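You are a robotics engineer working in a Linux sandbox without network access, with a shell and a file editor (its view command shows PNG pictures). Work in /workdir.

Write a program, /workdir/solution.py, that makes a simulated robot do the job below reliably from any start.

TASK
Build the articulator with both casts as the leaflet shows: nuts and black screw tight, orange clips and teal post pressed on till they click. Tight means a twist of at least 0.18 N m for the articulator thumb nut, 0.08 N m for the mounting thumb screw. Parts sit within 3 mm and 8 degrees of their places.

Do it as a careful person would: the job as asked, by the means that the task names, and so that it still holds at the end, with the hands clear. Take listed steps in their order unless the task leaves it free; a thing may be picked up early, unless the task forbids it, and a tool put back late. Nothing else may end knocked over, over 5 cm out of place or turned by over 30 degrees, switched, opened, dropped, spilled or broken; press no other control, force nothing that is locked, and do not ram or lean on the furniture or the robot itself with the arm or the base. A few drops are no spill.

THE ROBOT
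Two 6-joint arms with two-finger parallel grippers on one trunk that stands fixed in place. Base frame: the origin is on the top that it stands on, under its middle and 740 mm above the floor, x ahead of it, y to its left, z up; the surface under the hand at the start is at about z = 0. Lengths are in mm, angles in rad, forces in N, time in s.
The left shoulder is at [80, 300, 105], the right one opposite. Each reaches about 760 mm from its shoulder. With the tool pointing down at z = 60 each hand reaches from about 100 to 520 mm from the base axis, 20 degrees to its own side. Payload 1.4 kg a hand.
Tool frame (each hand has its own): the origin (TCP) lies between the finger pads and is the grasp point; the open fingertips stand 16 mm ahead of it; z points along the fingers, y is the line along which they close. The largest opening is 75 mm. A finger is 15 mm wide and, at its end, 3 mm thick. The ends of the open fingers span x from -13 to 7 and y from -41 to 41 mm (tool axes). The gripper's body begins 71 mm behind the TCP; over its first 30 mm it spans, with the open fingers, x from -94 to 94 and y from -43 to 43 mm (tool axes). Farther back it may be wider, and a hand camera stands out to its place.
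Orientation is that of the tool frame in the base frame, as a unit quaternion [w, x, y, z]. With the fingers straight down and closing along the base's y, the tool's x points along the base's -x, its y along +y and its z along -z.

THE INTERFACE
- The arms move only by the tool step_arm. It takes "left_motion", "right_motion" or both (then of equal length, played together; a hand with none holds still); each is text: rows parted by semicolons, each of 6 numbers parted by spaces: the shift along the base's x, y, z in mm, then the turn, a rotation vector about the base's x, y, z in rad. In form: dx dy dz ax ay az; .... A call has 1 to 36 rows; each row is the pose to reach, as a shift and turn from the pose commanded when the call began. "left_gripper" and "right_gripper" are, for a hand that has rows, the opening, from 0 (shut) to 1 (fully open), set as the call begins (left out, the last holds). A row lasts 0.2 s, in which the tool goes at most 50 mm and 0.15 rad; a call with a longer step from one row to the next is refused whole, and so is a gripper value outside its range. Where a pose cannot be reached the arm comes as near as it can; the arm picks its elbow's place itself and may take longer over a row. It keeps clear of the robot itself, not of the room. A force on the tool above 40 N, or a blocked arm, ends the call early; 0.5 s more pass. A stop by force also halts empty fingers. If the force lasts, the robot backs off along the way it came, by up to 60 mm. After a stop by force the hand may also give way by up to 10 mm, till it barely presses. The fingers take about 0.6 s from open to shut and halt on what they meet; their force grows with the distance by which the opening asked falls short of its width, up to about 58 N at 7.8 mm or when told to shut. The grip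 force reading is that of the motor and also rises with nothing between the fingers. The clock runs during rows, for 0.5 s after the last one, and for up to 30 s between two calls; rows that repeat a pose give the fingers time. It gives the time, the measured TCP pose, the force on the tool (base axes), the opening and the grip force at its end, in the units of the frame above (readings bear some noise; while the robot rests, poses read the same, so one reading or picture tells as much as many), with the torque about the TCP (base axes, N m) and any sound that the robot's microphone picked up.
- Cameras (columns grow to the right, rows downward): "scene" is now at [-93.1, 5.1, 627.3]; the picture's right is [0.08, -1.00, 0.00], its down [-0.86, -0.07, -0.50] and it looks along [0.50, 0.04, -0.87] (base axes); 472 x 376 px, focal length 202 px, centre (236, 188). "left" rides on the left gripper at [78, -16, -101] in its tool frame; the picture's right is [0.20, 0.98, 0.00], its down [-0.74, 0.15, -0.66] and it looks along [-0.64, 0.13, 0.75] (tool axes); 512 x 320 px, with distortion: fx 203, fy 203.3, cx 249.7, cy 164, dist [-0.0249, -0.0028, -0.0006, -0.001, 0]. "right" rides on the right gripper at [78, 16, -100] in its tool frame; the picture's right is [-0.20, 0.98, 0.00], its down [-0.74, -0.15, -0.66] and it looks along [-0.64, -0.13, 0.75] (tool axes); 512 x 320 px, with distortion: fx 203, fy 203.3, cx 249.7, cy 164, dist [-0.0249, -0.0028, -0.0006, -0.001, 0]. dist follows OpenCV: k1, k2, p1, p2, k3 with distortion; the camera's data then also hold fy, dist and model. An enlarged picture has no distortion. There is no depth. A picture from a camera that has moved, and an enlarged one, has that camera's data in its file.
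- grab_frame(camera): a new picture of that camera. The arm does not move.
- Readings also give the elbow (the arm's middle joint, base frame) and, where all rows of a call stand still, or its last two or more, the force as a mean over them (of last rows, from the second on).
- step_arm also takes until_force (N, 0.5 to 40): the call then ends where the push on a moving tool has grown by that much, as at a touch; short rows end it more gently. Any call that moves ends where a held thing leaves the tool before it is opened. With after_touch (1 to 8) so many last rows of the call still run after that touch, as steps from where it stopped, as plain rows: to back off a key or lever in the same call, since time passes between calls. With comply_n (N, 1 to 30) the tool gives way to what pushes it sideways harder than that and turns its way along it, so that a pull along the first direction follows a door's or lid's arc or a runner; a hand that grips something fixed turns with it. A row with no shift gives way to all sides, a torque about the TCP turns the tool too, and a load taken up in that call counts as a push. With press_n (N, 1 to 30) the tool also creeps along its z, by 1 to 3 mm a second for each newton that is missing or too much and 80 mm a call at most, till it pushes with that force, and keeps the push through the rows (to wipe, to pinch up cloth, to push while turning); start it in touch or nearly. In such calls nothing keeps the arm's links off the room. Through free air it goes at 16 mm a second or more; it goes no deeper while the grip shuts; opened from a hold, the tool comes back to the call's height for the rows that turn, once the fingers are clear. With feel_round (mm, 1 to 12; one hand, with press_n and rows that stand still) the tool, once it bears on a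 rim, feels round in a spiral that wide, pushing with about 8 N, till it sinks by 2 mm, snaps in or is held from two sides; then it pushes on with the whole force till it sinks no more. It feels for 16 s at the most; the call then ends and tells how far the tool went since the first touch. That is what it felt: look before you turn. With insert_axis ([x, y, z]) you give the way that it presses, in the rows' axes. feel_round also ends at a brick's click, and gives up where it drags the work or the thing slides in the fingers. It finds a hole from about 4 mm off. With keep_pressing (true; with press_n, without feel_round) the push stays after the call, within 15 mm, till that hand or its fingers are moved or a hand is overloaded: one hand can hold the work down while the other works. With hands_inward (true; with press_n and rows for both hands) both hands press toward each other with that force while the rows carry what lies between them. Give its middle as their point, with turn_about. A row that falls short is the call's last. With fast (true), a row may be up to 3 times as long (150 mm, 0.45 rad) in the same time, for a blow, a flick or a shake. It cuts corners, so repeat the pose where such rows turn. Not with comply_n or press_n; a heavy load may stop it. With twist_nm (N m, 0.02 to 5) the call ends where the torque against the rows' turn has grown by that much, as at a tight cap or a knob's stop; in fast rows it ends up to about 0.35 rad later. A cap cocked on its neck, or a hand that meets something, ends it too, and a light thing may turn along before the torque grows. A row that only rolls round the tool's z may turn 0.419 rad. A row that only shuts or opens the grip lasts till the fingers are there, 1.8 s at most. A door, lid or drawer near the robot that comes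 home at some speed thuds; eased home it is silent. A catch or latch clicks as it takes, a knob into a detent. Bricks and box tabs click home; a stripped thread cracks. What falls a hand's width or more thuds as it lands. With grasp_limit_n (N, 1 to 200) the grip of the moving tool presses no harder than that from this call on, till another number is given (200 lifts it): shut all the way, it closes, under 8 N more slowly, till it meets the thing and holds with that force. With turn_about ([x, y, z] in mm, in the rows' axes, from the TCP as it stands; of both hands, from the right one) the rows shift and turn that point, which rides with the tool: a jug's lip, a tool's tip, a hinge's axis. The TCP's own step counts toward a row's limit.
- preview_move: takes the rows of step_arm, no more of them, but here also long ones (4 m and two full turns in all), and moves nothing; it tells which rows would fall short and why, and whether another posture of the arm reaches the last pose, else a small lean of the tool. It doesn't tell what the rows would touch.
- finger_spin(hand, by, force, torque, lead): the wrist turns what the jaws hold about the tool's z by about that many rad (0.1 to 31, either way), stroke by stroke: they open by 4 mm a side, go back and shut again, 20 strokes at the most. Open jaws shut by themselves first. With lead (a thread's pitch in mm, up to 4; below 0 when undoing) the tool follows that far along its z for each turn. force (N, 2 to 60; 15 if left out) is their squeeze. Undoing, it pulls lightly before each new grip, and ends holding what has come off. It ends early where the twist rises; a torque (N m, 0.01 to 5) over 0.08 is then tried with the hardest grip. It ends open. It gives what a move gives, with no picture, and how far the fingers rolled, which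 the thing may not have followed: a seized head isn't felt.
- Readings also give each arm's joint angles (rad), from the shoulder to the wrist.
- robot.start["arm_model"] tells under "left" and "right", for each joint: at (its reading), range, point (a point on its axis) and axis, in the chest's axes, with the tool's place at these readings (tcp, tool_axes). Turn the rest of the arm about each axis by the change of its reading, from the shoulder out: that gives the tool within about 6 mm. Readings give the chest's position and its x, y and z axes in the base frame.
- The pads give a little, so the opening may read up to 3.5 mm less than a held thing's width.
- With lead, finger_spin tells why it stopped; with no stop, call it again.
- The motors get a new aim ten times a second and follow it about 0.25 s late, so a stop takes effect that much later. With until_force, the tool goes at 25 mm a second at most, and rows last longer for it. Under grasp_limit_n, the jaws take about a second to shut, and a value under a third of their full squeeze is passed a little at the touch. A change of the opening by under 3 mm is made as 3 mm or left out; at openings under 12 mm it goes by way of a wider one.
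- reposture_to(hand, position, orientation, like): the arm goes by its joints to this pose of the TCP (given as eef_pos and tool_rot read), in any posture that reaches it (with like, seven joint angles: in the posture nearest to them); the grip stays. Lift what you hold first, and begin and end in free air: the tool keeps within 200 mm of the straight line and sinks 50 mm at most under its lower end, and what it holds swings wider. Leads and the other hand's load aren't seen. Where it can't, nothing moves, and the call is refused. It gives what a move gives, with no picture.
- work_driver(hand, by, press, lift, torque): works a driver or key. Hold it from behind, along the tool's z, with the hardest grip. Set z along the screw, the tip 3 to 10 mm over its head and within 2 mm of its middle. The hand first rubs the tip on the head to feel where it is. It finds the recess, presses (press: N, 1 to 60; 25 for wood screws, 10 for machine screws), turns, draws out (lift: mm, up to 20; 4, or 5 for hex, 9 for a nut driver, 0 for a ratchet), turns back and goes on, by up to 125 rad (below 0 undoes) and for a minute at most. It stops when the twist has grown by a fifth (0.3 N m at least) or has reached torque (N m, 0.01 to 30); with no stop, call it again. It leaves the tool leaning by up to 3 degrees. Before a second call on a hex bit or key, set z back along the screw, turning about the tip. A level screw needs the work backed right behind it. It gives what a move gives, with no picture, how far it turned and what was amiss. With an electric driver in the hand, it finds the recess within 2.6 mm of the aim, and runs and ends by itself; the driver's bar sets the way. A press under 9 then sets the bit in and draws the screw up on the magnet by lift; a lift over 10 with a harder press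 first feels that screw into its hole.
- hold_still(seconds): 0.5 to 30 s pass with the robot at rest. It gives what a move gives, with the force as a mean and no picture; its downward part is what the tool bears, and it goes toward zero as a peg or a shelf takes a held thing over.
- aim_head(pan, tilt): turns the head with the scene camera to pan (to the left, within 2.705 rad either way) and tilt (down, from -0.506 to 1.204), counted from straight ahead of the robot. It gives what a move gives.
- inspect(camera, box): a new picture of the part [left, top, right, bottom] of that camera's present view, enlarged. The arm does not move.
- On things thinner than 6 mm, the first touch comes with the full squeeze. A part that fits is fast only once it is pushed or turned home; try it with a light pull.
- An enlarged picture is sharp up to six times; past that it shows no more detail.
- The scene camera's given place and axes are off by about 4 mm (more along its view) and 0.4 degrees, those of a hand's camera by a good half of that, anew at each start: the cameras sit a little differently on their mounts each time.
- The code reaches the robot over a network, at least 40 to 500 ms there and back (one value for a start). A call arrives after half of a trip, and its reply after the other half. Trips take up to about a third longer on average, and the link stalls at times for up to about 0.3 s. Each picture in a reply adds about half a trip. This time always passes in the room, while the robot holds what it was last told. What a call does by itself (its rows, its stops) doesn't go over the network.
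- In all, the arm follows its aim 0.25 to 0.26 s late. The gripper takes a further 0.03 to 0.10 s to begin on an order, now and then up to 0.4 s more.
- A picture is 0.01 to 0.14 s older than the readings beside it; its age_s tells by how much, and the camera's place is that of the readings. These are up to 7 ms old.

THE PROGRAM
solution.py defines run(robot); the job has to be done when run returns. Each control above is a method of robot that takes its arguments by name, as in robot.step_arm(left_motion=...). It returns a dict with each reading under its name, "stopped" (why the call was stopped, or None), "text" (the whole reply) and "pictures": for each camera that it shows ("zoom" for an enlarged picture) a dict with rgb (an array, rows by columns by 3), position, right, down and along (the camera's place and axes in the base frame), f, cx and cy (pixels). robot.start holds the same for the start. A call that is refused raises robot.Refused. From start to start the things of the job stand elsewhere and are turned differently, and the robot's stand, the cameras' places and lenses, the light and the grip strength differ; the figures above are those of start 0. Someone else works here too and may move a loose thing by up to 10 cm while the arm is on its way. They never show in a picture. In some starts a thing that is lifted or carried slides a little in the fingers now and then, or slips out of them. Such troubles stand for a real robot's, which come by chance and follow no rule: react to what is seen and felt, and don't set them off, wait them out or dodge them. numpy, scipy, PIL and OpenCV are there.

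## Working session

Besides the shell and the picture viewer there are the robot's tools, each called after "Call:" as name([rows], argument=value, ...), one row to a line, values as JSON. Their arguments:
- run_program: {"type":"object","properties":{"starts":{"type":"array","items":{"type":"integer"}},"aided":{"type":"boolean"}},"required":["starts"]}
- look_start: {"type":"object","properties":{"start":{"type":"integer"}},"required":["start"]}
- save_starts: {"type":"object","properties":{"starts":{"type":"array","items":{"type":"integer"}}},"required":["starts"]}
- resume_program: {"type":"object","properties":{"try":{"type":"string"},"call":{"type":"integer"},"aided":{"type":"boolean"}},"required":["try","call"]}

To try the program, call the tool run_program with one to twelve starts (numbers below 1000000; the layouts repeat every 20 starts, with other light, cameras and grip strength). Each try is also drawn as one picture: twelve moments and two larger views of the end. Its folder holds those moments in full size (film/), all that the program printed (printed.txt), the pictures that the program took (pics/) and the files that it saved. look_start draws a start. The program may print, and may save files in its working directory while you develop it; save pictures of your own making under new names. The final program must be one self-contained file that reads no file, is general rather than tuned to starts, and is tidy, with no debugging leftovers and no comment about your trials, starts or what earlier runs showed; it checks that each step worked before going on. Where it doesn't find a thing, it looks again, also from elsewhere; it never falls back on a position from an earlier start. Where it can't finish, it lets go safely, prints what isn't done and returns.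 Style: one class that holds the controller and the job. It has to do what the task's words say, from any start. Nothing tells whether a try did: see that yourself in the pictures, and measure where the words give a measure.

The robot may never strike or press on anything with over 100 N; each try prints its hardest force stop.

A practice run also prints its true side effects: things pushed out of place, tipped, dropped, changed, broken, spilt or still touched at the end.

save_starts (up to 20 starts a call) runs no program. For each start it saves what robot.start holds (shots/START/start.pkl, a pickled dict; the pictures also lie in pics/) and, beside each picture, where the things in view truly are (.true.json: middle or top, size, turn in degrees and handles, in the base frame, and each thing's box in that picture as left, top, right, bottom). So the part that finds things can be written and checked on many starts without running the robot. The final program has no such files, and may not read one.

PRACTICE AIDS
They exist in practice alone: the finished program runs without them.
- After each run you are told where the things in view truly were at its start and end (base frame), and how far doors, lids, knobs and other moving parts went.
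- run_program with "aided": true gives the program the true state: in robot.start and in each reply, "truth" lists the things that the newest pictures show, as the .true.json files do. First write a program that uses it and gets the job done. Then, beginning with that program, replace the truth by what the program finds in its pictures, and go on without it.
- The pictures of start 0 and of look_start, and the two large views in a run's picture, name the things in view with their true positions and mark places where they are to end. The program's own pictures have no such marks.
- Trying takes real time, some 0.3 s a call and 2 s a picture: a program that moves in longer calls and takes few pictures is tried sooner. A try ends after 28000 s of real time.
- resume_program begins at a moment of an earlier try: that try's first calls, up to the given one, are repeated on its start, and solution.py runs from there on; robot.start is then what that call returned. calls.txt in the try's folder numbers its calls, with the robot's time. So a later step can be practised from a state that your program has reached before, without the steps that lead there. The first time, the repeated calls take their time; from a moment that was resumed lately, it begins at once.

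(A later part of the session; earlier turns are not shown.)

Call:
run_program(starts=[24,25,26,27,28,29])

```text
start 24: the program ran to its end; ended at 2028 s after 1011 calls; force stops 0; side effects: none; picture: runs/027_start24/film.png
truly, at the start (base frame, mm): column sleeve middle [286.0, 215.0, 39.0], turned -90.0 degrees; column sleeve middle [286.0, 265.0, 39.0], turned -90.0 degrees; hinge bridge middle [233.0, 315.0, 26.0], turned 0.0 degrees; pin table middle [266.0, -395.0, 14.0], turned -90.0 degrees; lower mounting plate middle [186.0, -220.0, 16.0], turned -90.0 degrees; lower study cast middle [184.0, -310.0, 22.0], turned -90.0 degrees; upper study cast middle [270.0, -315.0, 25.0], turned -90.0 degrees; upper mounting plate middle [274.0, -225.0, 14.0], turned -90.0 degrees; upper arm middle [236.0, 385.0, 23.0], turned -90.0 degrees; incisal pin middle [191.0, 460.0, 56.0], turned -90.0 degrees; articulator thumb nut middle [344.0, -240.0, 16.0], turned -90.0 degrees; hinge clip middle [231.0, 210.0, 15.0], turned -90.0 degrees; articulator thumb nut middle [344.0, -305.0, 16.0], turned -90.0 degrees; hinge clip middle [231.0, 262.0, 15.0], turned -90.0 degrees; rest post middle [176.0, 230.0, 22.0], turned -90.0 degrees; articulator leaflet middle [530.0, -228.0, 133.0], turned -98.0 degrees
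truly, at the end (base frame, mm): column sleeve middle [310.0, 25.0, 53.0], turned -125.0 degrees; column sleeve middle [311.0, 145.0, 53.0], turned -108.0 degrees; hinge bridge middle [310.0, 85.0, 102.0], turned -90.0 degrees; pin table middle [174.0, 86.0, 28.0], turned -15.0 degrees; lower mounting plate middle [236.0, 86.0, 30.0], turned -90.0 degrees; lower study cast middle [233.0, 86.0, 46.0], turned -91.0 degrees; wax bite middle [232.0, 86.0, 61.0], turned -92.0 degrees; upper study cast middle [233.0, 87.0, 78.0], turned -92.0 degrees; upper mounting plate middle [237.0, 87.0, 96.0], turned -94.0 degrees; upper arm middle [238.0, 85.0, 110.0], turned -90.0 degrees; incisal pin middle [174.0, 86.0, 83.0], turned 152.0 degrees; articulator thumb nut middle [310.0, 145.0, 103.0], turned -65.0 degrees; hinge clip middle [310.0, 65.0, 120.0], turned -90.0 degrees; articulator thumb nut middle [310.0, 25.0, 103.0], turned -44.0 degrees; hinge clip middle [310.0, 105.0, 120.0], turned -89.0 degrees; mounting thumb screw middle [236.0, 85.0, 112.0], turned 179.0 degrees
 0.4] base [236.74  83.03  -0.35]
[863 1708s]   stroke: part z 96.2 tool off [-0.3 -0.6  1.1] base [236.85  82.92  -0.36]
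[869 1722s]   stroke: part z 95.8 tool off [ 0.1 -0.4 -0.3] base [236.89  83.07  -0.38]
[875 1737s]   stroke: part z 95.4 tool off [-0.4 -0.2  0.2] base [236.9   83.14  -0.36]
[881 1751s]   stroke: part z 95.3 tool off [-1.1 -0.4  0.1] base [236.95  83.19  -0.35]
[887 1767s]   stroke: part z 95.0 tool off [-0.2 -0.1 -0. ] base [236.96  83.18  -0.38]
[893 1781s]   stroke: part z 94.7 tool off [-0.9 -0.8 -0.2] base [236.94  83.15  -0.39]
[899 1796s]   stroke: part z 94.3 tool off [-0.9 -0.7  0.8] base [236.99  83.23  -0.42]
[905 1811s]   stroke: part z 94.0 tool off [ 0.3  0.5 -0.5] base [237.01  83.22  -0.38]
[911 1826s]   stroke: part z 93.8 tool off [ 0.2 -0.7 -0.4] base [237.03  83.25  -0.4 ]
[917 1841s]   stroke: part z 93.3 tool off [-0.3  0.4 -0.4] base [237.04  83.35  -0.43]
[923 1856s]   stroke: part z 93.0 tool off [0.3 0.2 0.1] base [237.04  83.36  -0.43]
[929 1870s]   stroke: part z 92.7 tool off [-0.7  0.3  0.1] base [237.07  83.35  -0.43]
[935 1885s]   stroke: part z 92.5 tool off [-0.8  0.3  0.1] base [237.11  83.34  -0.39]
[941 1900s]   stroke: part z 92.2 tool off [-0.   0.4  0.3] base [237.13  83.3   -0.38]
[947 1915s]   stroke: part z 92.0 tool off [-0.5 -0.2 -0.2] base [237.12  83.28  -0.34]
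[953 1930s]   stroke: part z 91.8 tool off [ 0.1 -0.1  0.1] base [237.13  83.29  -0.35]
[959 1945s]   stroke: part z 91.6 tool off [ 0.2 -0.5 -0.4] base [237.13  83.24  -0.32]
[965 1959s]   stroke: part z 91.2 tool off [ 0.1 -0.4 -0.2] base [237.05  83.35  -0.35]
[967 1969s] step_arm {'stopped': 'stopped in row 20 (left hand): the torque grew by the amount asked; the commanded pose is now the measured one'}
[971 1974s]   stroke: part z 91.0 tool off [ 0.1 -2.1 -0.9] base [237.05  83.33  -0.29]
[971 1974s]   misfit 0.3 [ 0.2  0.2 -5.5] [ 0.  -0.1  1.1]
[985 1989s]   TIGHTEN True [-0.06, 0.06, 0.14, 0.11, 0.12, 0.15, 0.21, 0.16, 0.21, 0.24] J6 -7.6 w 25.4 25.4
[989 1992s]   stroke: part z 90.9 tool off [-2.   0.1  0.5] base [236.95  82.91  -0.28]
[989 1992s]   misfit 0.27 [ 0.2  0.1 -5.6] [ 0.  -0.1  1.2]
[1006 2013s] arm [-0.1   0.48 93.66 -0.23 -0.02 -0.48]
[1008 2013s]   misfit 0.22 [0.1 0.1 0.2] [-0.2  0.2  0.6]
[1008 2013s] placed thumb screw (17) [  0.01   0.47  90.68   0.02   0.33 -89.89] base [236.97  82.59   8.12  -0.02  -0.03  -0.2 ]
[1008 2013s] SNAP end
The articulator is built.
real clock 03:53:22
real time 4235 cpu 136

start 25: the program ran to its end; ended at 2066 s after 970 calls; force stops 0; side effects: none; picture: runs/027_start25/film.png
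truly, at the start (base frame, mm): column sleeve middle [286.0, 215.0, 39.0], turned -90.0 degrees; column sleeve middle [286.0, 265.0, 39.0], turned -90.0 degrees; hinge bridge middle [233.0, 315.0, 26.0], turned 0.0 degrees; pin table middle [266.0, -395.0, 14.0], turned -90.0 degrees; lower mounting plate middle [186.0, -220.0, 16.0], turned -90.0 degrees; lower study cast middle [184.0, -310.0, 22.0], turned -90.0 degrees; upper study cast middle [270.0, -315.0, 25.0], turned -90.0 degrees; upper mounting plate middle [274.0, -225.0, 14.0], turned -90.0 degrees; upper arm middle [236.0, 385.0, 23.0], turned -90.0 degrees; incisal pin middle [191.0, 460.0, 56.0], turned -90.0 degrees; articulator thumb nut middle [344.0, -240.0, 16.0], turned -90.0 degrees; hinge clip middle [231.0, 210.0, 15.0], turned -90.0 degrees; articulator thumb nut middle [344.0, -305.0, 16.0], turned -90.0 degrees; hinge clip middle [231.0, 262.0, 15.0], turned -90.0 degrees; rest post middle [176.0, 230.0, 22.0], turned -90.0 degrees; articulator leaflet middle [518.0, -258.0, 133.0], turned -87.0 degrees
truly, at the end (base frame, mm): column sleeve middle [310.0, 25.0, 53.0], turned -120.0 degrees; column sleeve middle [311.0, 145.0, 53.0], turned -120.0 degrees; hinge bridge middle [310.0, 85.0, 102.0], turned -90.0 degrees; pin table middle [174.0, 86.0, 28.0], turned -30.0 degrees; lower mounting plate middle [236.0, 86.0, 30.0], turned -90.0 degrees; lower study cast middle [233.0, 86.0, 46.0], turned -91.0 degrees; wax bite middle [233.0, 86.0, 61.0], turned -92.0 degrees; upper study cast middle [233.0, 87.0, 78.0], turned -92.0 degrees; upper mounting plate middle [238.0, 87.0, 96.0], turned -92.0 degrees; upper arm middle [238.0, 85.0, 110.0], turned -90.0 degrees; incisal pin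 middle [174.0, 86.0, 83.0], turned 133.0 degrees; articulator thumb nut middle [310.0, 145.0, 103.0], turned -62.0 degrees; hinge clip middle [310.0, 105.0, 120.0], turned -90.0 degrees; articulator thumb nut middle [310.0, 25.0, 103.0], turned -48.0 degrees; hinge clip middle [310.0, 65.0, 120.0], turned -89.0 degrees; mounting thumb screw middle [236.0, 85.0, 112.0], turned 180.0 degrees
 1.1] base [237.84  80.66  -0.1 ]
[817 1723s]   stroke: part z 96.1 tool off [-0.2  0.4  0.4] base [237.89  80.63  -0.05]
[823 1739s]   stroke: part z 96.0 tool off [-1.1 -0.9  0.8] base [237.91  80.69  -0.08]
[829 1754s]   stroke: part z 95.6 tool off [-0.7 -0.4  0.8] base [237.95  80.7   -0.06]
[835 1770s]   stroke: part z 95.5 tool off [-0.1  0.1 -0.4] base [237.98  80.73  -0.07]
[841 1786s]   stroke: part z 95.0 tool off [-0.1  0.7  0.7] base [238.01  80.84  -0.09]
[847 1802s]   stroke: part z 94.7 tool off [-1.  -0.1  0.6] base [238.02  80.87  -0.11]
[853 1817s]   stroke: part z 94.6 tool off [-0.9 -0.7 -0. ] base [238.06  80.84  -0.1 ]
[859 1833s]   stroke: part z 94.3 tool off [-0.5  0.5 -0.3] base [238.08  80.82  -0.05]
[865 1848s]   stroke: part z 94.1 tool off [ 0.5  0.6 -0.4] base [238.06  80.82  -0.09]
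[871 1865s]   stroke: part z 93.9 tool off [ 0.7 -0.3 -0.4] base [238.06  80.75  -0.03]
[877 1880s]   stroke: part z 93.5 tool off [-0.7  0.5  0.2] base [238.1   80.84  -0.09]
[883 1896s]   stroke: part z 93.3 tool off [-0.3 -0.6 -0.3] base [238.12  80.86  -0.  ]
[889 1912s]   stroke: part z 93.0 tool off [0.7 0.4 0.6] base [238.13  80.81   0.  ]
[895 1927s]   stroke: part z 92.7 tool off [ 0.3  1.  -0.3] base [238.16  80.71   0.01]
[901 1944s]   stroke: part z 92.6 tool off [ 0.1 -1.2 -0. ] base [238.17  80.57   0.03]
[907 1959s]   stroke: part z 92.2 tool off [-0.9 -0.1  0.2] base [238.1   80.69  -0.01]
[913 1975s]   stroke: part z 92.0 tool off [-0.1 -0.7 -0.1] base [238.1   80.68   0.03]
[919 1992s]   stroke: part z 91.6 tool off [-0.5  0.1  0.4] base [238.08  80.76  -0.01]
[921 1998s] step_arm {'stopped': 'stopped in row 6 (left hand): the torque grew by the amount asked; the commanded pose is now the measured one'}
[925 2002s]   stroke: part z 91.4 tool off [ 0.6  0.7 -0.3] base [238.07  80.71   0.13]
[925 2002s]   misfit 0.43 [-0.1  0.4 -5.1] [ 0.  -0.1  0.2]
[939 2017s]   TIGHTEN True [-0.17, -0.04, 0.05, 0.09, 0.15, 0.18, 0.18, 0.15, 0.27, 0.38] J6 -6.8 w 25.4 25.4
[943 2021s]   stroke: part z 91.2 tool off [-1.4 -0.2 -0.3] base [237.98  80.93   0.01]
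[943 2021s]   misfit 0.26 [ 0.1  0.2 -5.3] [ 0.  -0.1  1.4]
[965 2050s] arm [ 0.32  0.76 93.62  0.08  0.04 -0.58]
[967 2050s]   misfit 0.38 [-0.1  0.3  0.6] [-0.1  0.   0.5]
[967 2050s] placed thumb screw (17) [  0.19   0.94  91.1   -0.07   0.14 -90.09] base [237.96  80.16   8.06  -0.    -0.01   0.1 ]
[967 2050s] SNAP end
The articulator is built.
real clock 03:58:17
real time 4531 cpu 129

start 26: the program ran to its end; ended at 1924 s after 886 calls; force stops 0; side effects: none; picture: runs/027_start26/film.png
truly, at the start (base frame, mm): column sleeve middle [286.0, 215.0, 39.0], turned -90.0 degrees; column sleeve middle [286.0, 265.0, 39.0], turned -90.0 degrees; hinge bridge middle [233.0, 315.0, 26.0], turned 0.0 degrees; pin table middle [266.0, -395.0, 14.0], turned -90.0 degrees; lower mounting plate middle [186.0, -220.0, 16.0], turned -90.0 degrees; lower study cast middle [184.0, -310.0, 22.0], turned -90.0 degrees; upper study cast middle [270.0, -315.0, 25.0], turned -90.0 degrees; upper mounting plate middle [274.0, -225.0, 14.0], turned -90.0 degrees; upper arm middle [236.0, 385.0, 23.0], turned -90.0 degrees; incisal pin middle [191.0, 460.0, 56.0], turned -90.0 degrees; articulator thumb nut middle [344.0, -240.0, 16.0], turned -90.0 degrees; hinge clip middle [231.0, 210.0, 15.0], turned -90.0 degrees; articulator thumb nut middle [344.0, -305.0, 16.0], turned -90.0 degrees; hinge clip middle [231.0, 262.0, 15.0], turned -90.0 degrees; jaw leaflet middle [551.0, 255.0, 133.0], turned -90.0 degrees; articulator leaflet middle [549.0, -238.0, 133.0], turned -90.0 degrees
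truly, at the end (base frame, mm): column sleeve middle [309.0, 25.0, 53.0], turned -123.0 degrees; column sleeve middle [310.0, 145.0, 53.0], turned -123.0 degrees; hinge bridge middle [309.0, 85.0, 102.0], turned -90.0 degrees; pin table middle [173.0, 86.0, 28.0], turned -15.0 degrees; lower study cast middle [231.0, 86.0, 46.0], turned -90.0 degrees; upper mounting plate middle [236.0, 87.0, 96.0], turned -90.0 degrees; upper arm middle [236.0, 87.0, 110.0], turned -91.0 degrees; incisal pin middle [173.0, 89.0, 83.0], turned 129.0 degrees; articulator thumb nut middle [309.0, 145.0, 103.0], turned -66.0 degrees; hinge clip middle [309.0, 105.0, 120.0], turned -90.0 degrees; articulator thumb nut middle [309.0, 25.0, 103.0], turned -62.0 degrees; hinge clip middle [309.0, 65.0, 120.0], turned -89.0 degrees; mounting thumb screw middle [236.0, 460.0, 32.0], turned -90.0 degrees; rest post middle [275.0, 86.0, 124.0], turned -92.0 degrees; jaw leaflet middle [551.0, 255.0, 133.0], turned -90.0 degrees; articulator leaflet middle [549.0, -238.0, 133.0], turned -90.0 degrees
[-0.  -0.1  0.2]
[742 1595s]   misfit 2.71 [ 0.9 -2.4 67.1] [ 0.4 -0.2  0.2]
[745 1599s]   misfit 3.17 [ 0.6 -3.1 -1.2] [ 0.2 -0.2  0.8]
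[749 1604s]   misfit 3.56 [ 0.7 -3.4 -1.2] [-0.4 -0.5  0.5]
[749 1604s] grip incisal pin (16) left yaw -60 tilt 20 cost 7.4 3.9s take seat
[760 1626s] grasp True 13.8 tool miss [ 0.36 -0.04  1.61] at [ 172.4   89.5   33.6   -0.9    1.4 -136.2]
[764 1635s]   misfit 3.79 [-0.2  3.5 78.6] [-1.4  0.5 -0.2]
[767 1639s]   misfit 1.06 [-0.6  0.8 78.7] [-0.4  0.2  0. ]
[770 1643s]   misfit 1.29 [-0.6  0.9 79. ] [-1.2  0.1  0.5]
[773 1647s]   misfit 1.89 [-1.2  1.3 79.3] [-1.   0.2 -0.5]
[776 1651s]   misfit 2.18 [-1.6  1.3 79.2] [-0.9  0.1 -0.5]
[779 1655s]   misfit 2.02 [-1.2  1.3 79. ] [-1.2  0.3 -0. ]
[781 1661s]   misfit 1.58 [ 0.3 -1.4 71.3] [ 0.9 -0.1  0.1]
[783 1661s]   misfit 2.64 [ 0.8 -2.3 71.7] [ 1.2 -0.1  0.5]
[783 1661s] WIGGLE 1.5
[784 1668s]   misfit 4.87 [ 1.1 -4.4 70.8] [ 1.9 -0.3  0. ]
[787 1672s]   pic l 438  [-0.   0.   0.2 -0.1 -0.  -0. ] mat:100 bri3:95 thu5:58 upp12:64 inc16:30  inhand [-0. -0. -0. -0. -0.  0.]
[790 1677s]   misfit 8.19 [-6.   4.2 86.1] [-4.3 -2.5 -2.4]
[793 1681s]   misfit 0.95 [-0.5  0.8 80. ] [-0.3  0.2 -0.4]
[796 1685s]   misfit 0.5 [-0.1 -0.4 80.4] [ 0.6 -0.1  0. ]
[797 1689s]   misfit 4.28 [ 1.8 -3.7 71.9] [ 1.2  0.1 -0.2]
[799 1689s]   misfit 5.01 [ 1.7 -4.4 72.2] [ 1.5 -0.1  0. ]
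[799 1689s] WIGGLE 1.5
[800 1696s]   misfit 5.88 [ 2.2 -5.2 68. ] [ 1.2  0.2 -0.5]
[803 1700s]   misfit 6.32 [ 2.3 -5.6  1.4] [1.3 0.  0.3]
[807 1705s]   misfit 5.92 [ 2.4 -5.2 -0.3] [-0.9  0.7 -0.1]
[807 1705s] grip incisal pin (16) left yaw -17 tilt 20 cost 6.7 3.7s take seat
[811 1719s]   pic l 710  [-0.2 -0.4  0.3 -0.1  0.   0. ] bas:77 sle2:100 low6:4 pin7:97 low8:89 wax9:87 upp10:100 upp11:78 upp12:90 inc16:28  
[814 1726s] SEARCH incisal pin (16)
[847 1821s]   pic l 410  [ 0.  0.  0.  0. -0.  0.] mat:100 bas:32 bri3:78 thu4:95 lef:100  
[849 1828s]   pic l 203  [ 0.3  0.3 -0.  -0.  -0.1  0. ] mat:96 bas:96 hol:53 sle2:100 bri3:81 thu4:93 upp12:64 cli14:94 thu17:84 lef:100  
[855 1844s]   pic l 203  [ 0.1 -0.1 -0.3  0.1 -0.   0.1] mat:100 hol:47 thu17:77 lef:100  
[856 1844s]   pic l 346  [ 0.1  0.  -0.2  0.  -0.   0. ] mat:100 hol:40 thu17:70 lef:100  
[860 1855s]   pic l 365  [-0.1  0.  -0.   0.   0.  -0. ] mat:100 hol:46 thu17:43 lef:100  
Giving up: the incisal pin (16) isn't to be found.
[886 1921s] SNAP end
Not done: incisal pin (16), thumb screw (17).
real clock 03:40:26
real time 3460 cpu 128

start 27: the program ran to its end; ended at 1488 s after 857 calls; force stops 0; side effects: none; picture: runs/027_start27/film.png
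truly, at the start (base frame, mm): column sleeve middle [286.0, 215.0, 39.0], turned -90.0 degrees; column sleeve middle [286.0, 265.0, 39.0], turned -90.0 degrees; hinge bridge middle [233.0, 315.0, 26.0], turned 0.0 degrees; pin table middle [266.0, -395.0, 14.0], turned -90.0 degrees; lower mounting plate middle [186.0, -220.0, 16.0], turned -90.0 degrees; lower study cast middle [184.0, -310.0, 22.0], turned -90.0 degrees; upper study cast middle [270.0, -315.0, 25.0], turned -90.0 degrees; upper mounting plate middle [274.0, -225.0, 14.0], turned -90.0 degrees; upper arm middle [236.0, 385.0, 23.0], turned -90.0 degrees; incisal pin middle [191.0, 460.0, 56.0], turned -90.0 degrees; articulator thumb nut middle [344.0, -240.0, 16.0], turned -90.0 degrees; hinge clip middle [231.0, 210.0, 15.0], turned -90.0 degrees; articulator thumb nut middle [344.0, -305.0, 16.0], turned -90.0 degrees; hinge clip middle [231.0, 262.0, 15.0], turned -90.0 degrees; rest post middle [176.0, 230.0, 22.0], turned -90.0 degrees; jaw leaflet middle [551.0, 255.0, 133.0], turned -90.0 degrees
truly, at the end (base frame, mm): column sleeve middle [310.0, 25.0, 53.0], turned -122.0 degrees; column sleeve middle [310.0, 145.0, 53.0], turned -122.0 degrees; hinge bridge middle [309.0, 85.0, 102.0], turned -90.0 degrees; pin table middle [174.0, 85.0, 28.0], turned -15.0 degrees; lower mounting plate middle [236.0, 85.0, 30.0], turned -90.0 degrees; lower study cast middle [231.0, 85.0, 46.0], turned -90.0 degrees; wax bite middle [231.0, 85.0, 61.0], turned -90.0 degrees; upper study cast middle [231.0, 86.0, 78.0], turned -90.0 degrees; upper mounting plate middle [234.0, 86.0, 96.0], turned -90.0 degrees; upper arm middle [237.0, 85.0, 110.0], turned -90.0 degrees; incisal pin middle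 [173.0, 84.0, 83.0], turned 84.0 degrees; articulator thumb nut middle [309.0, 25.0, 103.0], turned -37.0 degrees; hinge clip middle [309.0, 65.0, 120.0], turned -89.0 degrees; articulator thumb nut middle [309.0, 145.0, 103.0], turned -45.0 degrees; hinge clip middle [309.0, 105.0, 120.0], turned -89.0 degrees; mounting thumb screw middle [236.0, 460.0, 32.0], turned -90.0 degrees
1 1299s]   misfit 1.95 [ 0.8 -1.7 66.7] [ 0.4  0.  -0. ]
[734 1303s]   misfit 3.27 [ 1.5 -2.8 -1.3] [0.6 0.2 0.6]
[738 1307s]   misfit 4.02 [ 2.  -3.2 -0.9] [1.5 0.3 0.3]
[738 1307s] grip incisal pin (16) left yaw -91 tilt 26 cost 7.3 3.6s take seat
[749 1324s] grasp True 14.1 tool miss [-0.06 -0.39 -0.28] at [ 174.3   82.9   33.6    1.3   -1.4 -132.5]
[753 1331s]   misfit 4.22 [-2.4  3.1 78.5] [-1.4  0.4 -0.2]
[756 1334s]   misfit 2.06 [-0.  -1.9 78.4] [ 0.6 -0.6  0.2]
[759 1337s]   misfit 1.6 [-0.  -1.5 78.8] [ 0.1 -0.3 -0. ]
[762 1340s]   misfit 1.03 [-0.  -1.  78.2] [-0.2 -0.   0.2]
[763 1343s]   misfit 2.37 [ 0.8 -2.2 66.7] [ 0.3 -0.3  0.3]
[766 1347s]   misfit 4.63 [ 1.6 -4.2 -1.6] [ 0.7 -0.4  0.8]
[770 1351s]   misfit 4.63 [ 1.8 -4.  -1.2] [ 1.  -0.9  1.3]
[770 1351s] grip incisal pin (16) left yaw -75 tilt 26 cost 7.7 4.2s take seat
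[781 1368s] grasp True 14.1 tool miss [0.56 0.22 0.37] at [ 174.6   84.4   33.7    0.1   -1.6 -118.5]
[785 1376s]   misfit 4.96 [-1.7  4.2 78.7] [-2.2  1.3 -0.1]
[788 1379s]   misfit 2.29 [-0.7  2.  78.4] [-1.   0.5  0.4]
[791 1382s]   misfit 1.1 [ 0.5 -1.  79.8] [ 0.   0.1 -0.2]
[792 1385s]   misfit 1.4 [-1.3  0.5 66.7] [-0.2 -0.   0.1]
[795 1389s]   misfit 3.59 [ 1.3 -3.2 -1.1] [ 0.8 -0.4 -0.1]
[799 1392s]   misfit 4.07 [ 1.1 -3.6 -0.9] [ 1.1 -1.4 -0.1]
[799 1392s] grip incisal pin (16) left yaw -46 tilt 26 cost 7.8 4.5s take seat
[810 1411s] grasp True 14.1 tool miss [ 0.14 -0.29 -0.07] at [ 175.5   81.4   33.9   -1.2   -4.9 -121.5]
[814 1419s]   misfit 4.75 [-1.5  4.2 78.5] [-1.6 -0.  -1.5]
[817 1422s]   misfit 1.86 [ 0.2  1.7 78.4] [-1.   0.3  0. ]
[820 1425s]   misfit 0.61 [-0.1 -0.6 78.1] [ 0.1 -0.1 -0.2]
[821 1428s]   misfit 0.58 [-0.2  0.5 66.8] [ 0.1 -0.1  0.1]
[824 1432s]   misfit 3.21 [ 1.  -3.  -1.1] [ 0.4 -0.2 -0.4]
[828 1435s]   misfit 3.71 [ 1.2 -3.2 -0.8] [ 1.5 -0.4 -1. ]
[828 1435s] grip incisal pin (16) left yaw -46 tilt 26 cost 7.6 4.2s take seat
[839 1454s] grasp True 14.1 tool miss [ 0.61 -0.3   0.09] at [ 176.    80.2   33.8   -0.1   -5.1 -148.9]
[843 1462s]   misfit 4.65 [-1.2  4.3 78.5] [-1.1 -0.4 -0. ]
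[846 1465s]   misfit 0.57 [ 0.5  0.2 79.3] [-0.2 -0.  -0.2]
[847 1468s]   misfit 0.95 [ 0.1 -0.9 67.1] [0.2 0.1 0.1]
[850 1472s]   misfit 3.3 [ 1.1 -3.  -1.2] [0.3 0.3 0.6]
[854 1475s]   misfit 4.23 [ 1.3 -3.7 -0.9] [1.6 0.3 0.7]
Giving up: the incisal pin (16) doesn't go into its place.
[854 1475s] SNAP end
Not done: incisal pin (16), thumb screw (17).
real clock 03:29:17
real time 2779 cpu 131

start 28: the program ran to its end; ended at 996 s after 461 calls; force stops 0; side effects: none; picture: runs/027_start28/film.png
truly, at the start (base frame, mm): column sleeve middle [286.0, 215.0, 39.0], turned -90.0 degrees; column sleeve middle [286.0, 265.0, 39.0], turned -90.0 degrees; hinge bridge middle [233.0, 315.0, 26.0], turned 0.0 degrees; pin table middle [266.0, -395.0, 14.0], turned -90.0 degrees; lower mounting plate middle [186.0, -220.0, 16.0], turned -90.0 degrees; lower study cast middle [184.0, -310.0, 22.0], turned -90.0 degrees; upper study cast middle [270.0, -315.0, 25.0], turned -90.0 degrees; upper mounting plate middle [274.0, -225.0, 14.0], turned -90.0 degrees; upper arm middle [236.0, 385.0, 23.0], turned -90.0 degrees; incisal pin middle [191.0, 460.0, 56.0], turned -90.0 degrees; articulator thumb nut middle [344.0, -240.0, 16.0], turned -90.0 degrees; hinge clip middle [231.0, 210.0, 15.0], turned -90.0 degrees; articulator thumb nut middle [344.0, -305.0, 16.0], turned -90.0 degrees; hinge clip middle [231.0, 262.0, 15.0], turned -90.0 degrees; rest post middle [176.0, 230.0, 22.0], turned -90.0 degrees; articulator leaflet middle [526.0, -231.0, 133.0], turned -94.0 degrees
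truly, at the end (base frame, mm): column sleeve middle [310.0, 25.0, 53.0], turned -121.0 degrees; column sleeve middle [310.0, 145.0, 53.0], turned -107.0 degrees; hinge bridge middle [309.0, 85.0, 102.0], turned -90.0 degrees; pin table middle [173.0, 85.0, 28.0], turned -30.0 degrees; lower mounting plate middle [235.0, 85.0, 30.0], turned -89.0 degrees; lower study cast middle [184.0, -310.0, 22.0], turned -90.0 degrees; wax bite middle [181.0, -398.0, 13.0], turned -90.0 degrees; upper study cast middle [270.0, -315.0, 25.0], turned -90.0 degrees; upper mounting plate middle [274.0, -225.0, 14.0], turned -90.0 degrees; upper arm middle [235.0, 385.0, 23.0], turned -90.0 degrees; articulator thumb nut middle [309.0, 145.0, 103.0], turned -69.0 degrees; hinge clip middle [231.0, 210.0, 15.0], turned -90.0 degrees; articulator thumb nut middle [310.0, 25.0, 103.0], turned -41.0 degrees; hinge clip middle [231.0, 262.0, 15.0], turned -90.0 degrees; mounting thumb screw middle [236.0, 460.0, 32.0], turned -90.0 degrees; rest post middle [176.0, 230.0, 22.0], turned -90.0 degrees
8.4 tool off [ 0.9 -0.5 -0.1] base [237.77  77.97  -0.06]
[375 861s] step_arm {'stopped': 'stopped in row 6 (left hand): the torque grew by the amount asked; the commanded pose is now the measured one'}
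[379 865s]   stroke: part z 88.2 tool off [ 2.2 -0.2 -2.6] base [237.73  77.91  -0.07]
[379 865s]   misfit 0.37 [-0.1 -0.3 -7.3] [-0.1  0.2  0.1]
[396 881s]   TIGHTEN True [0.1, 0.11, 0.11, 0.13, 0.2, 0.17, 0.26, 0.11, 0.24, 0.23, 0.37, 0.31] J6 -11.3 w 26.1 26.1
[400 885s]   stroke: part z 87.8 tool off [0.  1.  0.1] base [237.73  77.78   0.01]
[400 885s]   misfit 0.09 [-0.   0.  -7.7] [-0.1  0.2  0.1]
[402 885s]   misfit 0.29 [-0.   0.2 -0.5] [0.  0.4 0.1]
[402 885s] placed thumb nut (5) [ 73.98 -59.79  87.5   -0.2    0.42  60.07] base [237.76  77.76   8.02   0.01  -0.04  -0.02]
[402 885s] SNAP 5
[402 885s] grip lower plate (6) right yaw 0 tilt 20 cost 6.0 1.4s take seat
[414 913s] grasp True 55.0 tool miss [-2.09  0.16 -1.99] at [ 188.5 -227.7    8.1    0.4   -0.1   -1. ]
[418 921s]   misfit 3.16 [-3.1  0.  10.7] [-0.1  0.2 -0. ]
[421 925s]   misfit 0.92 [-0.5  0.7 11.9] [ 0.1 -0.2  0.2]
[424 928s]   misfit 0.5 [ 0.4 -0.1 11.4] [0.1 0.1 0.1]
[427 932s]   misfit 0.51 [ 0.4  0.  -0. ] [ 0.2  0.4 -0. ]
[431 936s]   misfit 0.42 [ 0.1  0.1 -0.1] [-0.  -0.1  0.9]
[431 936s] placed lower plate (6) [ 0.09  0.09 13.89 -0.01 -0.08  0.9 ] base [237.98  78.13   8.03   0.    -0.05   0.01]
[431 936s] SNAP 6
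[431 936s] grip pin table (7) right yaw -15 tilt 15 cost 5.2 2.3s take seat
[442 958s] grasp True 31.0 tool miss [ 0.21 -0.13 -0.64] at [ 267.1 -401.1    7.9   -0.2    0.3    0.3]
[446 968s]   misfit 1.87 [-0.3 -1.8 11.4] [ 0.1 -0.4  0.4]
[449 972s]   misfit 1.68 [-0.   1.6 13.1] [ 0.2 -0.5 -0.1]
[452 975s]   misfit 0.31 [ 0.1  0.3 11.3] [-0.  -0.1  0.1]
[455 979s]   misfit 0.55 [-0.5  0.2  0.4] [-0.  -0.2 -0. ]
[459 983s]   misfit 0.58 [-0.5  0.2  0.4] [-0.1 -0.5  0. ]
[459 983s] placed pin table (7) [-62.47   0.16  14.39   0.14  -0.49  60.03] base [237.66  78.41   8.03  -0.    -0.04  -0.01]
[459 983s] SNAP 7
[459 983s] no grip lower cast (8) 0.4s
[459 983s] no grip lower cast (8) 0.4s
[459 983s] grip lower cast (8) left yaw 0 tilt 20 cost 2.8 0.6s  seat
[459 983s] changeover inf None
Giving up: no hand can bring the lower cast (8) to its place.
[459 983s] SNAP end
Not done: lower cast (8), wax bite (9), upper cast (10), upper plate (11), upper arm (12), clip (13), clip (14), post (15), incisal pin (16), thumb screw (17).
real clock 03:15:30
real time 1952 cpu 74

start 29: the program ran to its end; ended at 1600 s after 843 calls; force stops 0; side effects: none; picture: runs/027_start29/film.png
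truly, at the start (base frame, mm): column sleeve middle [286.0, 215.0, 39.0], turned -90.0 degrees; column sleeve middle [286.0, 265.0, 39.0], turned -90.0 degrees; hinge bridge middle [233.0, 315.0, 26.0], turned 0.0 degrees; pin table middle [266.0, -395.0, 14.0], turned -90.0 degrees; lower mounting plate middle [186.0, -220.0, 16.0], turned -90.0 degrees; lower study cast middle [184.0, -310.0, 22.0], turned -90.0 degrees; upper study cast middle [270.0, -315.0, 25.0], turned -90.0 degrees; upper mounting plate middle [274.0, -225.0, 14.0], turned -90.0 degrees; upper arm middle [236.0, 385.0, 23.0], turned -90.0 degrees; incisal pin middle [191.0, 460.0, 56.0], turned -90.0 degrees; articulator thumb nut middle [344.0, -240.0, 16.0], turned -90.0 degrees; hinge clip middle [231.0, 210.0, 15.0], turned -90.0 degrees; articulator thumb nut middle [344.0, -305.0, 16.0], turned -90.0 degrees; hinge clip middle [231.0, 262.0, 15.0], turned -90.0 degrees; rest post middle [176.0, 230.0, 22.0], turned -90.0 degrees; jaw leaflet middle [551.0, 255.0, 133.0], turned -90.0 degrees
truly, at the end (base frame, mm): column sleeve middle [310.0, 25.0, 53.0], turned -122.0 degrees; column sleeve middle [310.0, 145.0, 53.0], turned -123.0 degrees; hinge bridge middle [310.0, 85.0, 102.0], turned -90.0 degrees; pin table middle [174.0, 85.0, 28.0], turned -15.0 degrees; lower study cast middle [232.0, 86.0, 46.0], turned -90.0 degrees; upper mounting plate middle [236.0, 85.0, 96.0], turned -89.0 degrees; upper arm middle [237.0, 85.0, 110.0], turned -90.0 degrees; incisal pin middle [190.0, 261.0, 14.0], turned -81.0 degrees; articulator thumb nut middle [310.0, 25.0, 103.0], turned -44.0 degrees; hinge clip middle [310.0, 65.0, 120.0], turned -89.0 degrees; articulator thumb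 nut middle [310.0, 145.0, 103.0], turned -43.0 degrees; hinge clip middle [310.0, 105.0, 120.0], turned -90.0 degrees; mounting thumb screw middle [236.0, 460.0, 32.0], turned -90.0 degrees; rest post middle [275.0, 85.0, 124.0], turned -90.0 degrees; jaw leaflet middle [551.0, 255.0, 133.0], turned -90.0 degrees; articulator base middle [243.0, 85.0, 61.0], turned -90.0 degrees
  7.9  -0.1   0.1  -0.6]
[669 1267s]   misfit 0.84 [-0.3  0.7  8.6] [ 0.3 -0.  -0.1]
[672 1270s]   misfit 0.19 [-0.  -0.1  9.8] [ 0.3 -0.1 -0.1]
[675 1273s]   misfit 0.71 [ 0.6  0.1 -0. ] [ 0.2 -0.4  0.1]
[680 1280s] step_arm {'heard': 'snap'}
[681 1281s] PRESS True [8.9, 12.7, 15.7, 19.8, 21.7, -1.5]
[685 1284s]   misfit 1.42 [ 1.1  0.5 -0.4] [ 0.7 -0.5  0.5]
[685 1284s] placed clip (13) [ 75.06 -19.46 104.8    0.67  -0.54   0.47] base [230.69  89.75   8.27  -0.    -0.03   0.26]
[685 1284s] SNAP 13
[685 1284s] grip clip (14) left yaw 0 tilt 0 cost 8.7 0.1s take seat
[696 1300s] grasp True 14.0 tool miss [ 0.82  0.04 -1.2 ] at [225.8 266.8   7.9  -0.1   0.1 179.5]
[700 1308s]   misfit 1.47 [-1.1 -0.9  9.6] [ 0.  -0.  -0.1]
[703 1311s]   misfit 1.38 [ 0.  -1.3  9.8] [ 0.2  0.4 -0.2]
[706 1314s]   misfit 0.96 [ 0.8 -0.2 10. ] [ 0.1  0.4 -0.3]
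[709 1318s]   misfit 0.56 [ 0.3  0.1 -0.5] [ 0.4  0.9 -0.3]
[713 1323s] step_arm {'heard': 'snap'}
[714 1324s] PRESS True [7.8, 13.4, 16.3, 21.1, -1.5]
[718 1327s]   misfit 1.14 [ 0.9  0.3 -0.5] [-0.2  1.2  0. ]
[718 1327s] placed clip (14) [  74.86   20.31  104.74    1.89    0.32 -179.96] base [230.7   90.26   8.22  -0.    -0.03   0.23]
[718 1327s] SNAP 14
[718 1327s] grip post (15) left yaw 0 tilt 15 cost 1.9 0.9s take seat
[729 1344s] grasp True 13.6 tool miss [-1.59  0.16 -0.41] at [171.2 234.8   8.    0.2   0.1   0.4]
[733 1352s]   misfit 2.27 [1.7 1.5 9. ] [-0.  -0.1 -0.4]
[736 1355s]   misfit 0.69 [-0.4 -0.4 12.6] [ 0.  -0.8 -0.2]
[739 1359s]   misfit 0.38 [ 0.2 -0.1  0.1] [-0.1 -0.8 -0.2]
[743 1364s] step_arm {'heard': 'snap'}
[744 1365s] PRESS True [6.9, 12.9, 15.0, 18.6, -1.4]
[748 1368s]   misfit 1.01 [ 0.8  0.2 -0.1] [ 0.2 -1.1 -0.2]
[748 1368s] placed post (15) [ 40.26   0.08 101.89   0.18  -1.11  -0.06] base [230.69  90.22   8.24   0.    -0.03   0.14]
[748 1368s] SNAP 15
[748 1368s] grip incisal pin (16) left yaw 45 tilt 25 cost 4.2 1.2s take seat
[759 1387s] grasp True 14.0 tool miss [-0.29 -0.44 -0.33] at [185.4 465.4   7.8  -0.4   0.    1. ]
[761 1395s] step_arm {'stopped': 'stopped in row 22 (left hand): the held thing left the tool; the commanded pose is now the measured one'}
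[763 1403s] PUT ASIDE incisal pin (16) 0.0
[767 1410s] SEARCH incisal pin (16)
[817 1538s]   pic l 363  [-0.   0.   0.2 -0.  -0.  -0. ] mat:98 hol:93 thu17:52 lef:100  
Giving up: the incisal pin (16) isn't to be found.
[843 1599s] SNAP end
Not done: incisal pin (16), thumb screw (17).
real clock 03:28:42
real time 2755 cpu 112
```

```bash
cd /workdir && for s in 24 25 26 27 28 29; do echo "== $s"; grep -hE "unknown|SEARCH|found|LOST|stopped.*(left the|force|block)|PUT ASIDE|WIGGLE|TIGHTEN|REFIT|BAD|changeover|grasp False|heard': 't" runs/027_start$s/printed.txt | cut -c1-200 | head -24; done
```

```text
== 24
[36 103s] unknown []
[253 559s]   TIGHTEN True [0.16, 0.06, 0.09, 0.12, 0.16, 0.2, 0.27, 0.31, 0.19, 0.21, 0.42, 0.31] J6 -10.8 w 26.4 26.4
[383 870s]   TIGHTEN True [-0.03, 0.08, 0.06, 0.13, 0.12, 0.15, 0.18, 0.27, 0.17, 0.2, 0.36, 0.27, 0.25, 0.31, 0.53] J6 -14.4 w 26.1 26.1
[403 907s] step_arm {'stopped': 'stopped in row 7 (right hand): the held thing left the tool; the commanded pose is now the measured one'}
[404 912s] PUT ASIDE lower plate (6) 0.0
[408 920s] SEARCH lower plate (6)
[418 954s]   found lower plate (6) [ 196.8 -142.3    8.     0.     0.  -152.2]
[444 1010s] WIGGLE 1.5
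[447 1016s] WIGGLE 2.5
[453 1025s] PUT ASIDE lower plate (6) 54.9
[464 1045s]   found lower plate (6) [194.5 -53.1   8.   -0.   -0.  147.8]
[488 1085s] WIGGLE 1.5
[526 1147s] changeover 10.7 [230.52 -52.     8.     0.     0.    29.51]
[985 1989s]   TIGHTEN True [-0.06, 0.06, 0.14, 0.11, 0.12, 0.15, 0.21, 0.16, 0.21, 0.24] J6 -7.6 w 25.4 25.4
== 25
[36 106s] unknown []
[239 574s]   TIGHTEN True [0.04, 0.11, 0.08, 0.18, 0.16, 0.14, 0.15, 0.23, 0.36, 0.27, 0.23, 0.43, 0.33] J6 -12.3 w 26.6 26.9
[267 624s] WIGGLE 1.5
[270 630s] WIGGLE 2.5
[378 929s]   TIGHTEN True [0.06, 0.1, 0.17, 0.18, 0.18, 0.24, 0.17, 0.21, 0.2, 0.2, 0.26, 0.33, 0.49] J6 -12.3 w 25.4 25.4
[535 1201s] step_arm {'stopped': 'stopped in row 5 (right hand): the held thing left the tool; the commanded pose is now the measured one'}
[536 1207s] PUT ASIDE upper plate (11) 0.0
[540 1215s] SEARCH upper plate (11)
[559 1282s]   found upper plate (11) [ 273.9 -228.5    8.    -0.    -0.     2.5]
[616 1380s] changeover 5.2 [268.06 305.55   8.    -0.     0.    29.88]
[939 2017s]   TIGHTEN True [-0.17, -0.04, 0.05, 0.09, 0.15, 0.18, 0.18, 0.15, 0.27, 0.38] J6 -6.8 w 25.4 25.4
== 26
[36 103s] unknown []
[245 605s]   TIGHTEN True [0.0, 0.09, 0.1, 0.12, 0.19, 0.16, 0.22, 0.29, 0.3, 0.36, 0.45] J6 -9.7 w 26.2 26.2
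[394 982s]   TIGHTEN True [-0.08, -0.02, 0.06, 0.1, -0.01, -0.06, -0.12, -0.03, 0.07, 0.06, 0.09, 0.1, 0.14, 0.2, 0.19, 0.14, 0.3, 0.25, 0.28, 0.23, 0.26, 0.46, 0.31] J6 -24.1 w 26.2 24.8
[451 1087s] changeover 10.7 [230.84 -45.51   8.     0.     0.    30.34]
[783 1661s] WIGGLE 1.5
[799 1689s] WIGGLE 1.5
[814 1726s] SEARCH incisal pin (16)
Giving up: the incisal pin (16) isn't to be found.
== 27
[37 91s] unknown ['thumb screw (17)']
[258 510s]   TIGHTEN True [-0.05, -0.03, 0.03, -0.03, -0.02, -0.04, 0.08, 0.21, 0.15, 0.13, 0.04, 0.19, 0.18, 0.21, 0.22, 0.26, 0.42, 0.26, 0.29, 0.3, 0.56, 0.34] J6 -22.4 w 25.8 25.1
[380 799s]   TIGHTEN True [0.02, 0.12, 0.11, 0.22, 0.1, 0.33, 0.34] J6 -5.8 w 25.8 25.8
[440 887s] changeover 11.1 [229.84 -50.23   8.    -0.     0.    30.03]
[547 1050s]   pic r 203  [-0.2 -0.4  0.1  0.  -0.1  0. ] mat:100 bas:94 sle1:92 upp11:0 rig:97 LOST ['upper plate (11)'] 
[550 1056s]   found upper plate (11) [ 310.6 -155.5    8.    -0.     0.     8.4]
== 28
[36 104s] unknown []
[252 555s]   TIGHTEN True [0.04, 0.11, 0.12, 0.17, 0.1, 0.24, 0.33, 0.22, 0.23, 0.26, 0.24, 0.25, 0.21, 0.3, 0.32, 0.37] J6 -15.4 w 26.6 26.6
[283 606s] WIGGLE 1.5
[286 611s] WIGGLE 2.5
[396 881s]   TIGHTEN True [0.1, 0.11, 0.11, 0.13, 0.2, 0.17, 0.26, 0.11, 0.24, 0.23, 0.37, 0.31] J6 -11.3 w 26.1 26.1
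[459 983s] changeover inf None
== 29
[36 96s] unknown []
[164 295s] WIGGLE 1.5
[167 301s] WIGGLE 2.5
[287 576s]   TIGHTEN True [-0.04, -0.06, -0.04, -0.08, -0.09, -0.05, 0.08, 0.16, 0.12, 0.12, 0.15, 0.16, 0.17, 0.21, 0.2, 0.29, 0.23, 0.27, 0.26, 0.35, 0.36] J6 -22.0 w 26.0 24.8
[418 881s]   TIGHTEN True [0.07, 0.12, 0.13, 0.25, 0.11, 0.19, 0.23, 0.34, 0.23, 0.26, 0.29, 0.28, 0.32, 0.34] J6 -12.8 w 26.0 26.0
[484 981s] changeover 10.1 [226.25 -45.03   8.    -0.     0.    30.12]
[761 1395s] step_arm {'stopped': 'stopped in row 22 (left hand): the held thing left the tool; the commanded pose is now the measured one'}
[763 1403s] PUT ASIDE incisal pin (16) 0.0
[767 1410s] SEARCH incisal pin (16)
Giving up: the incisal pin (16) isn't to be found.
```

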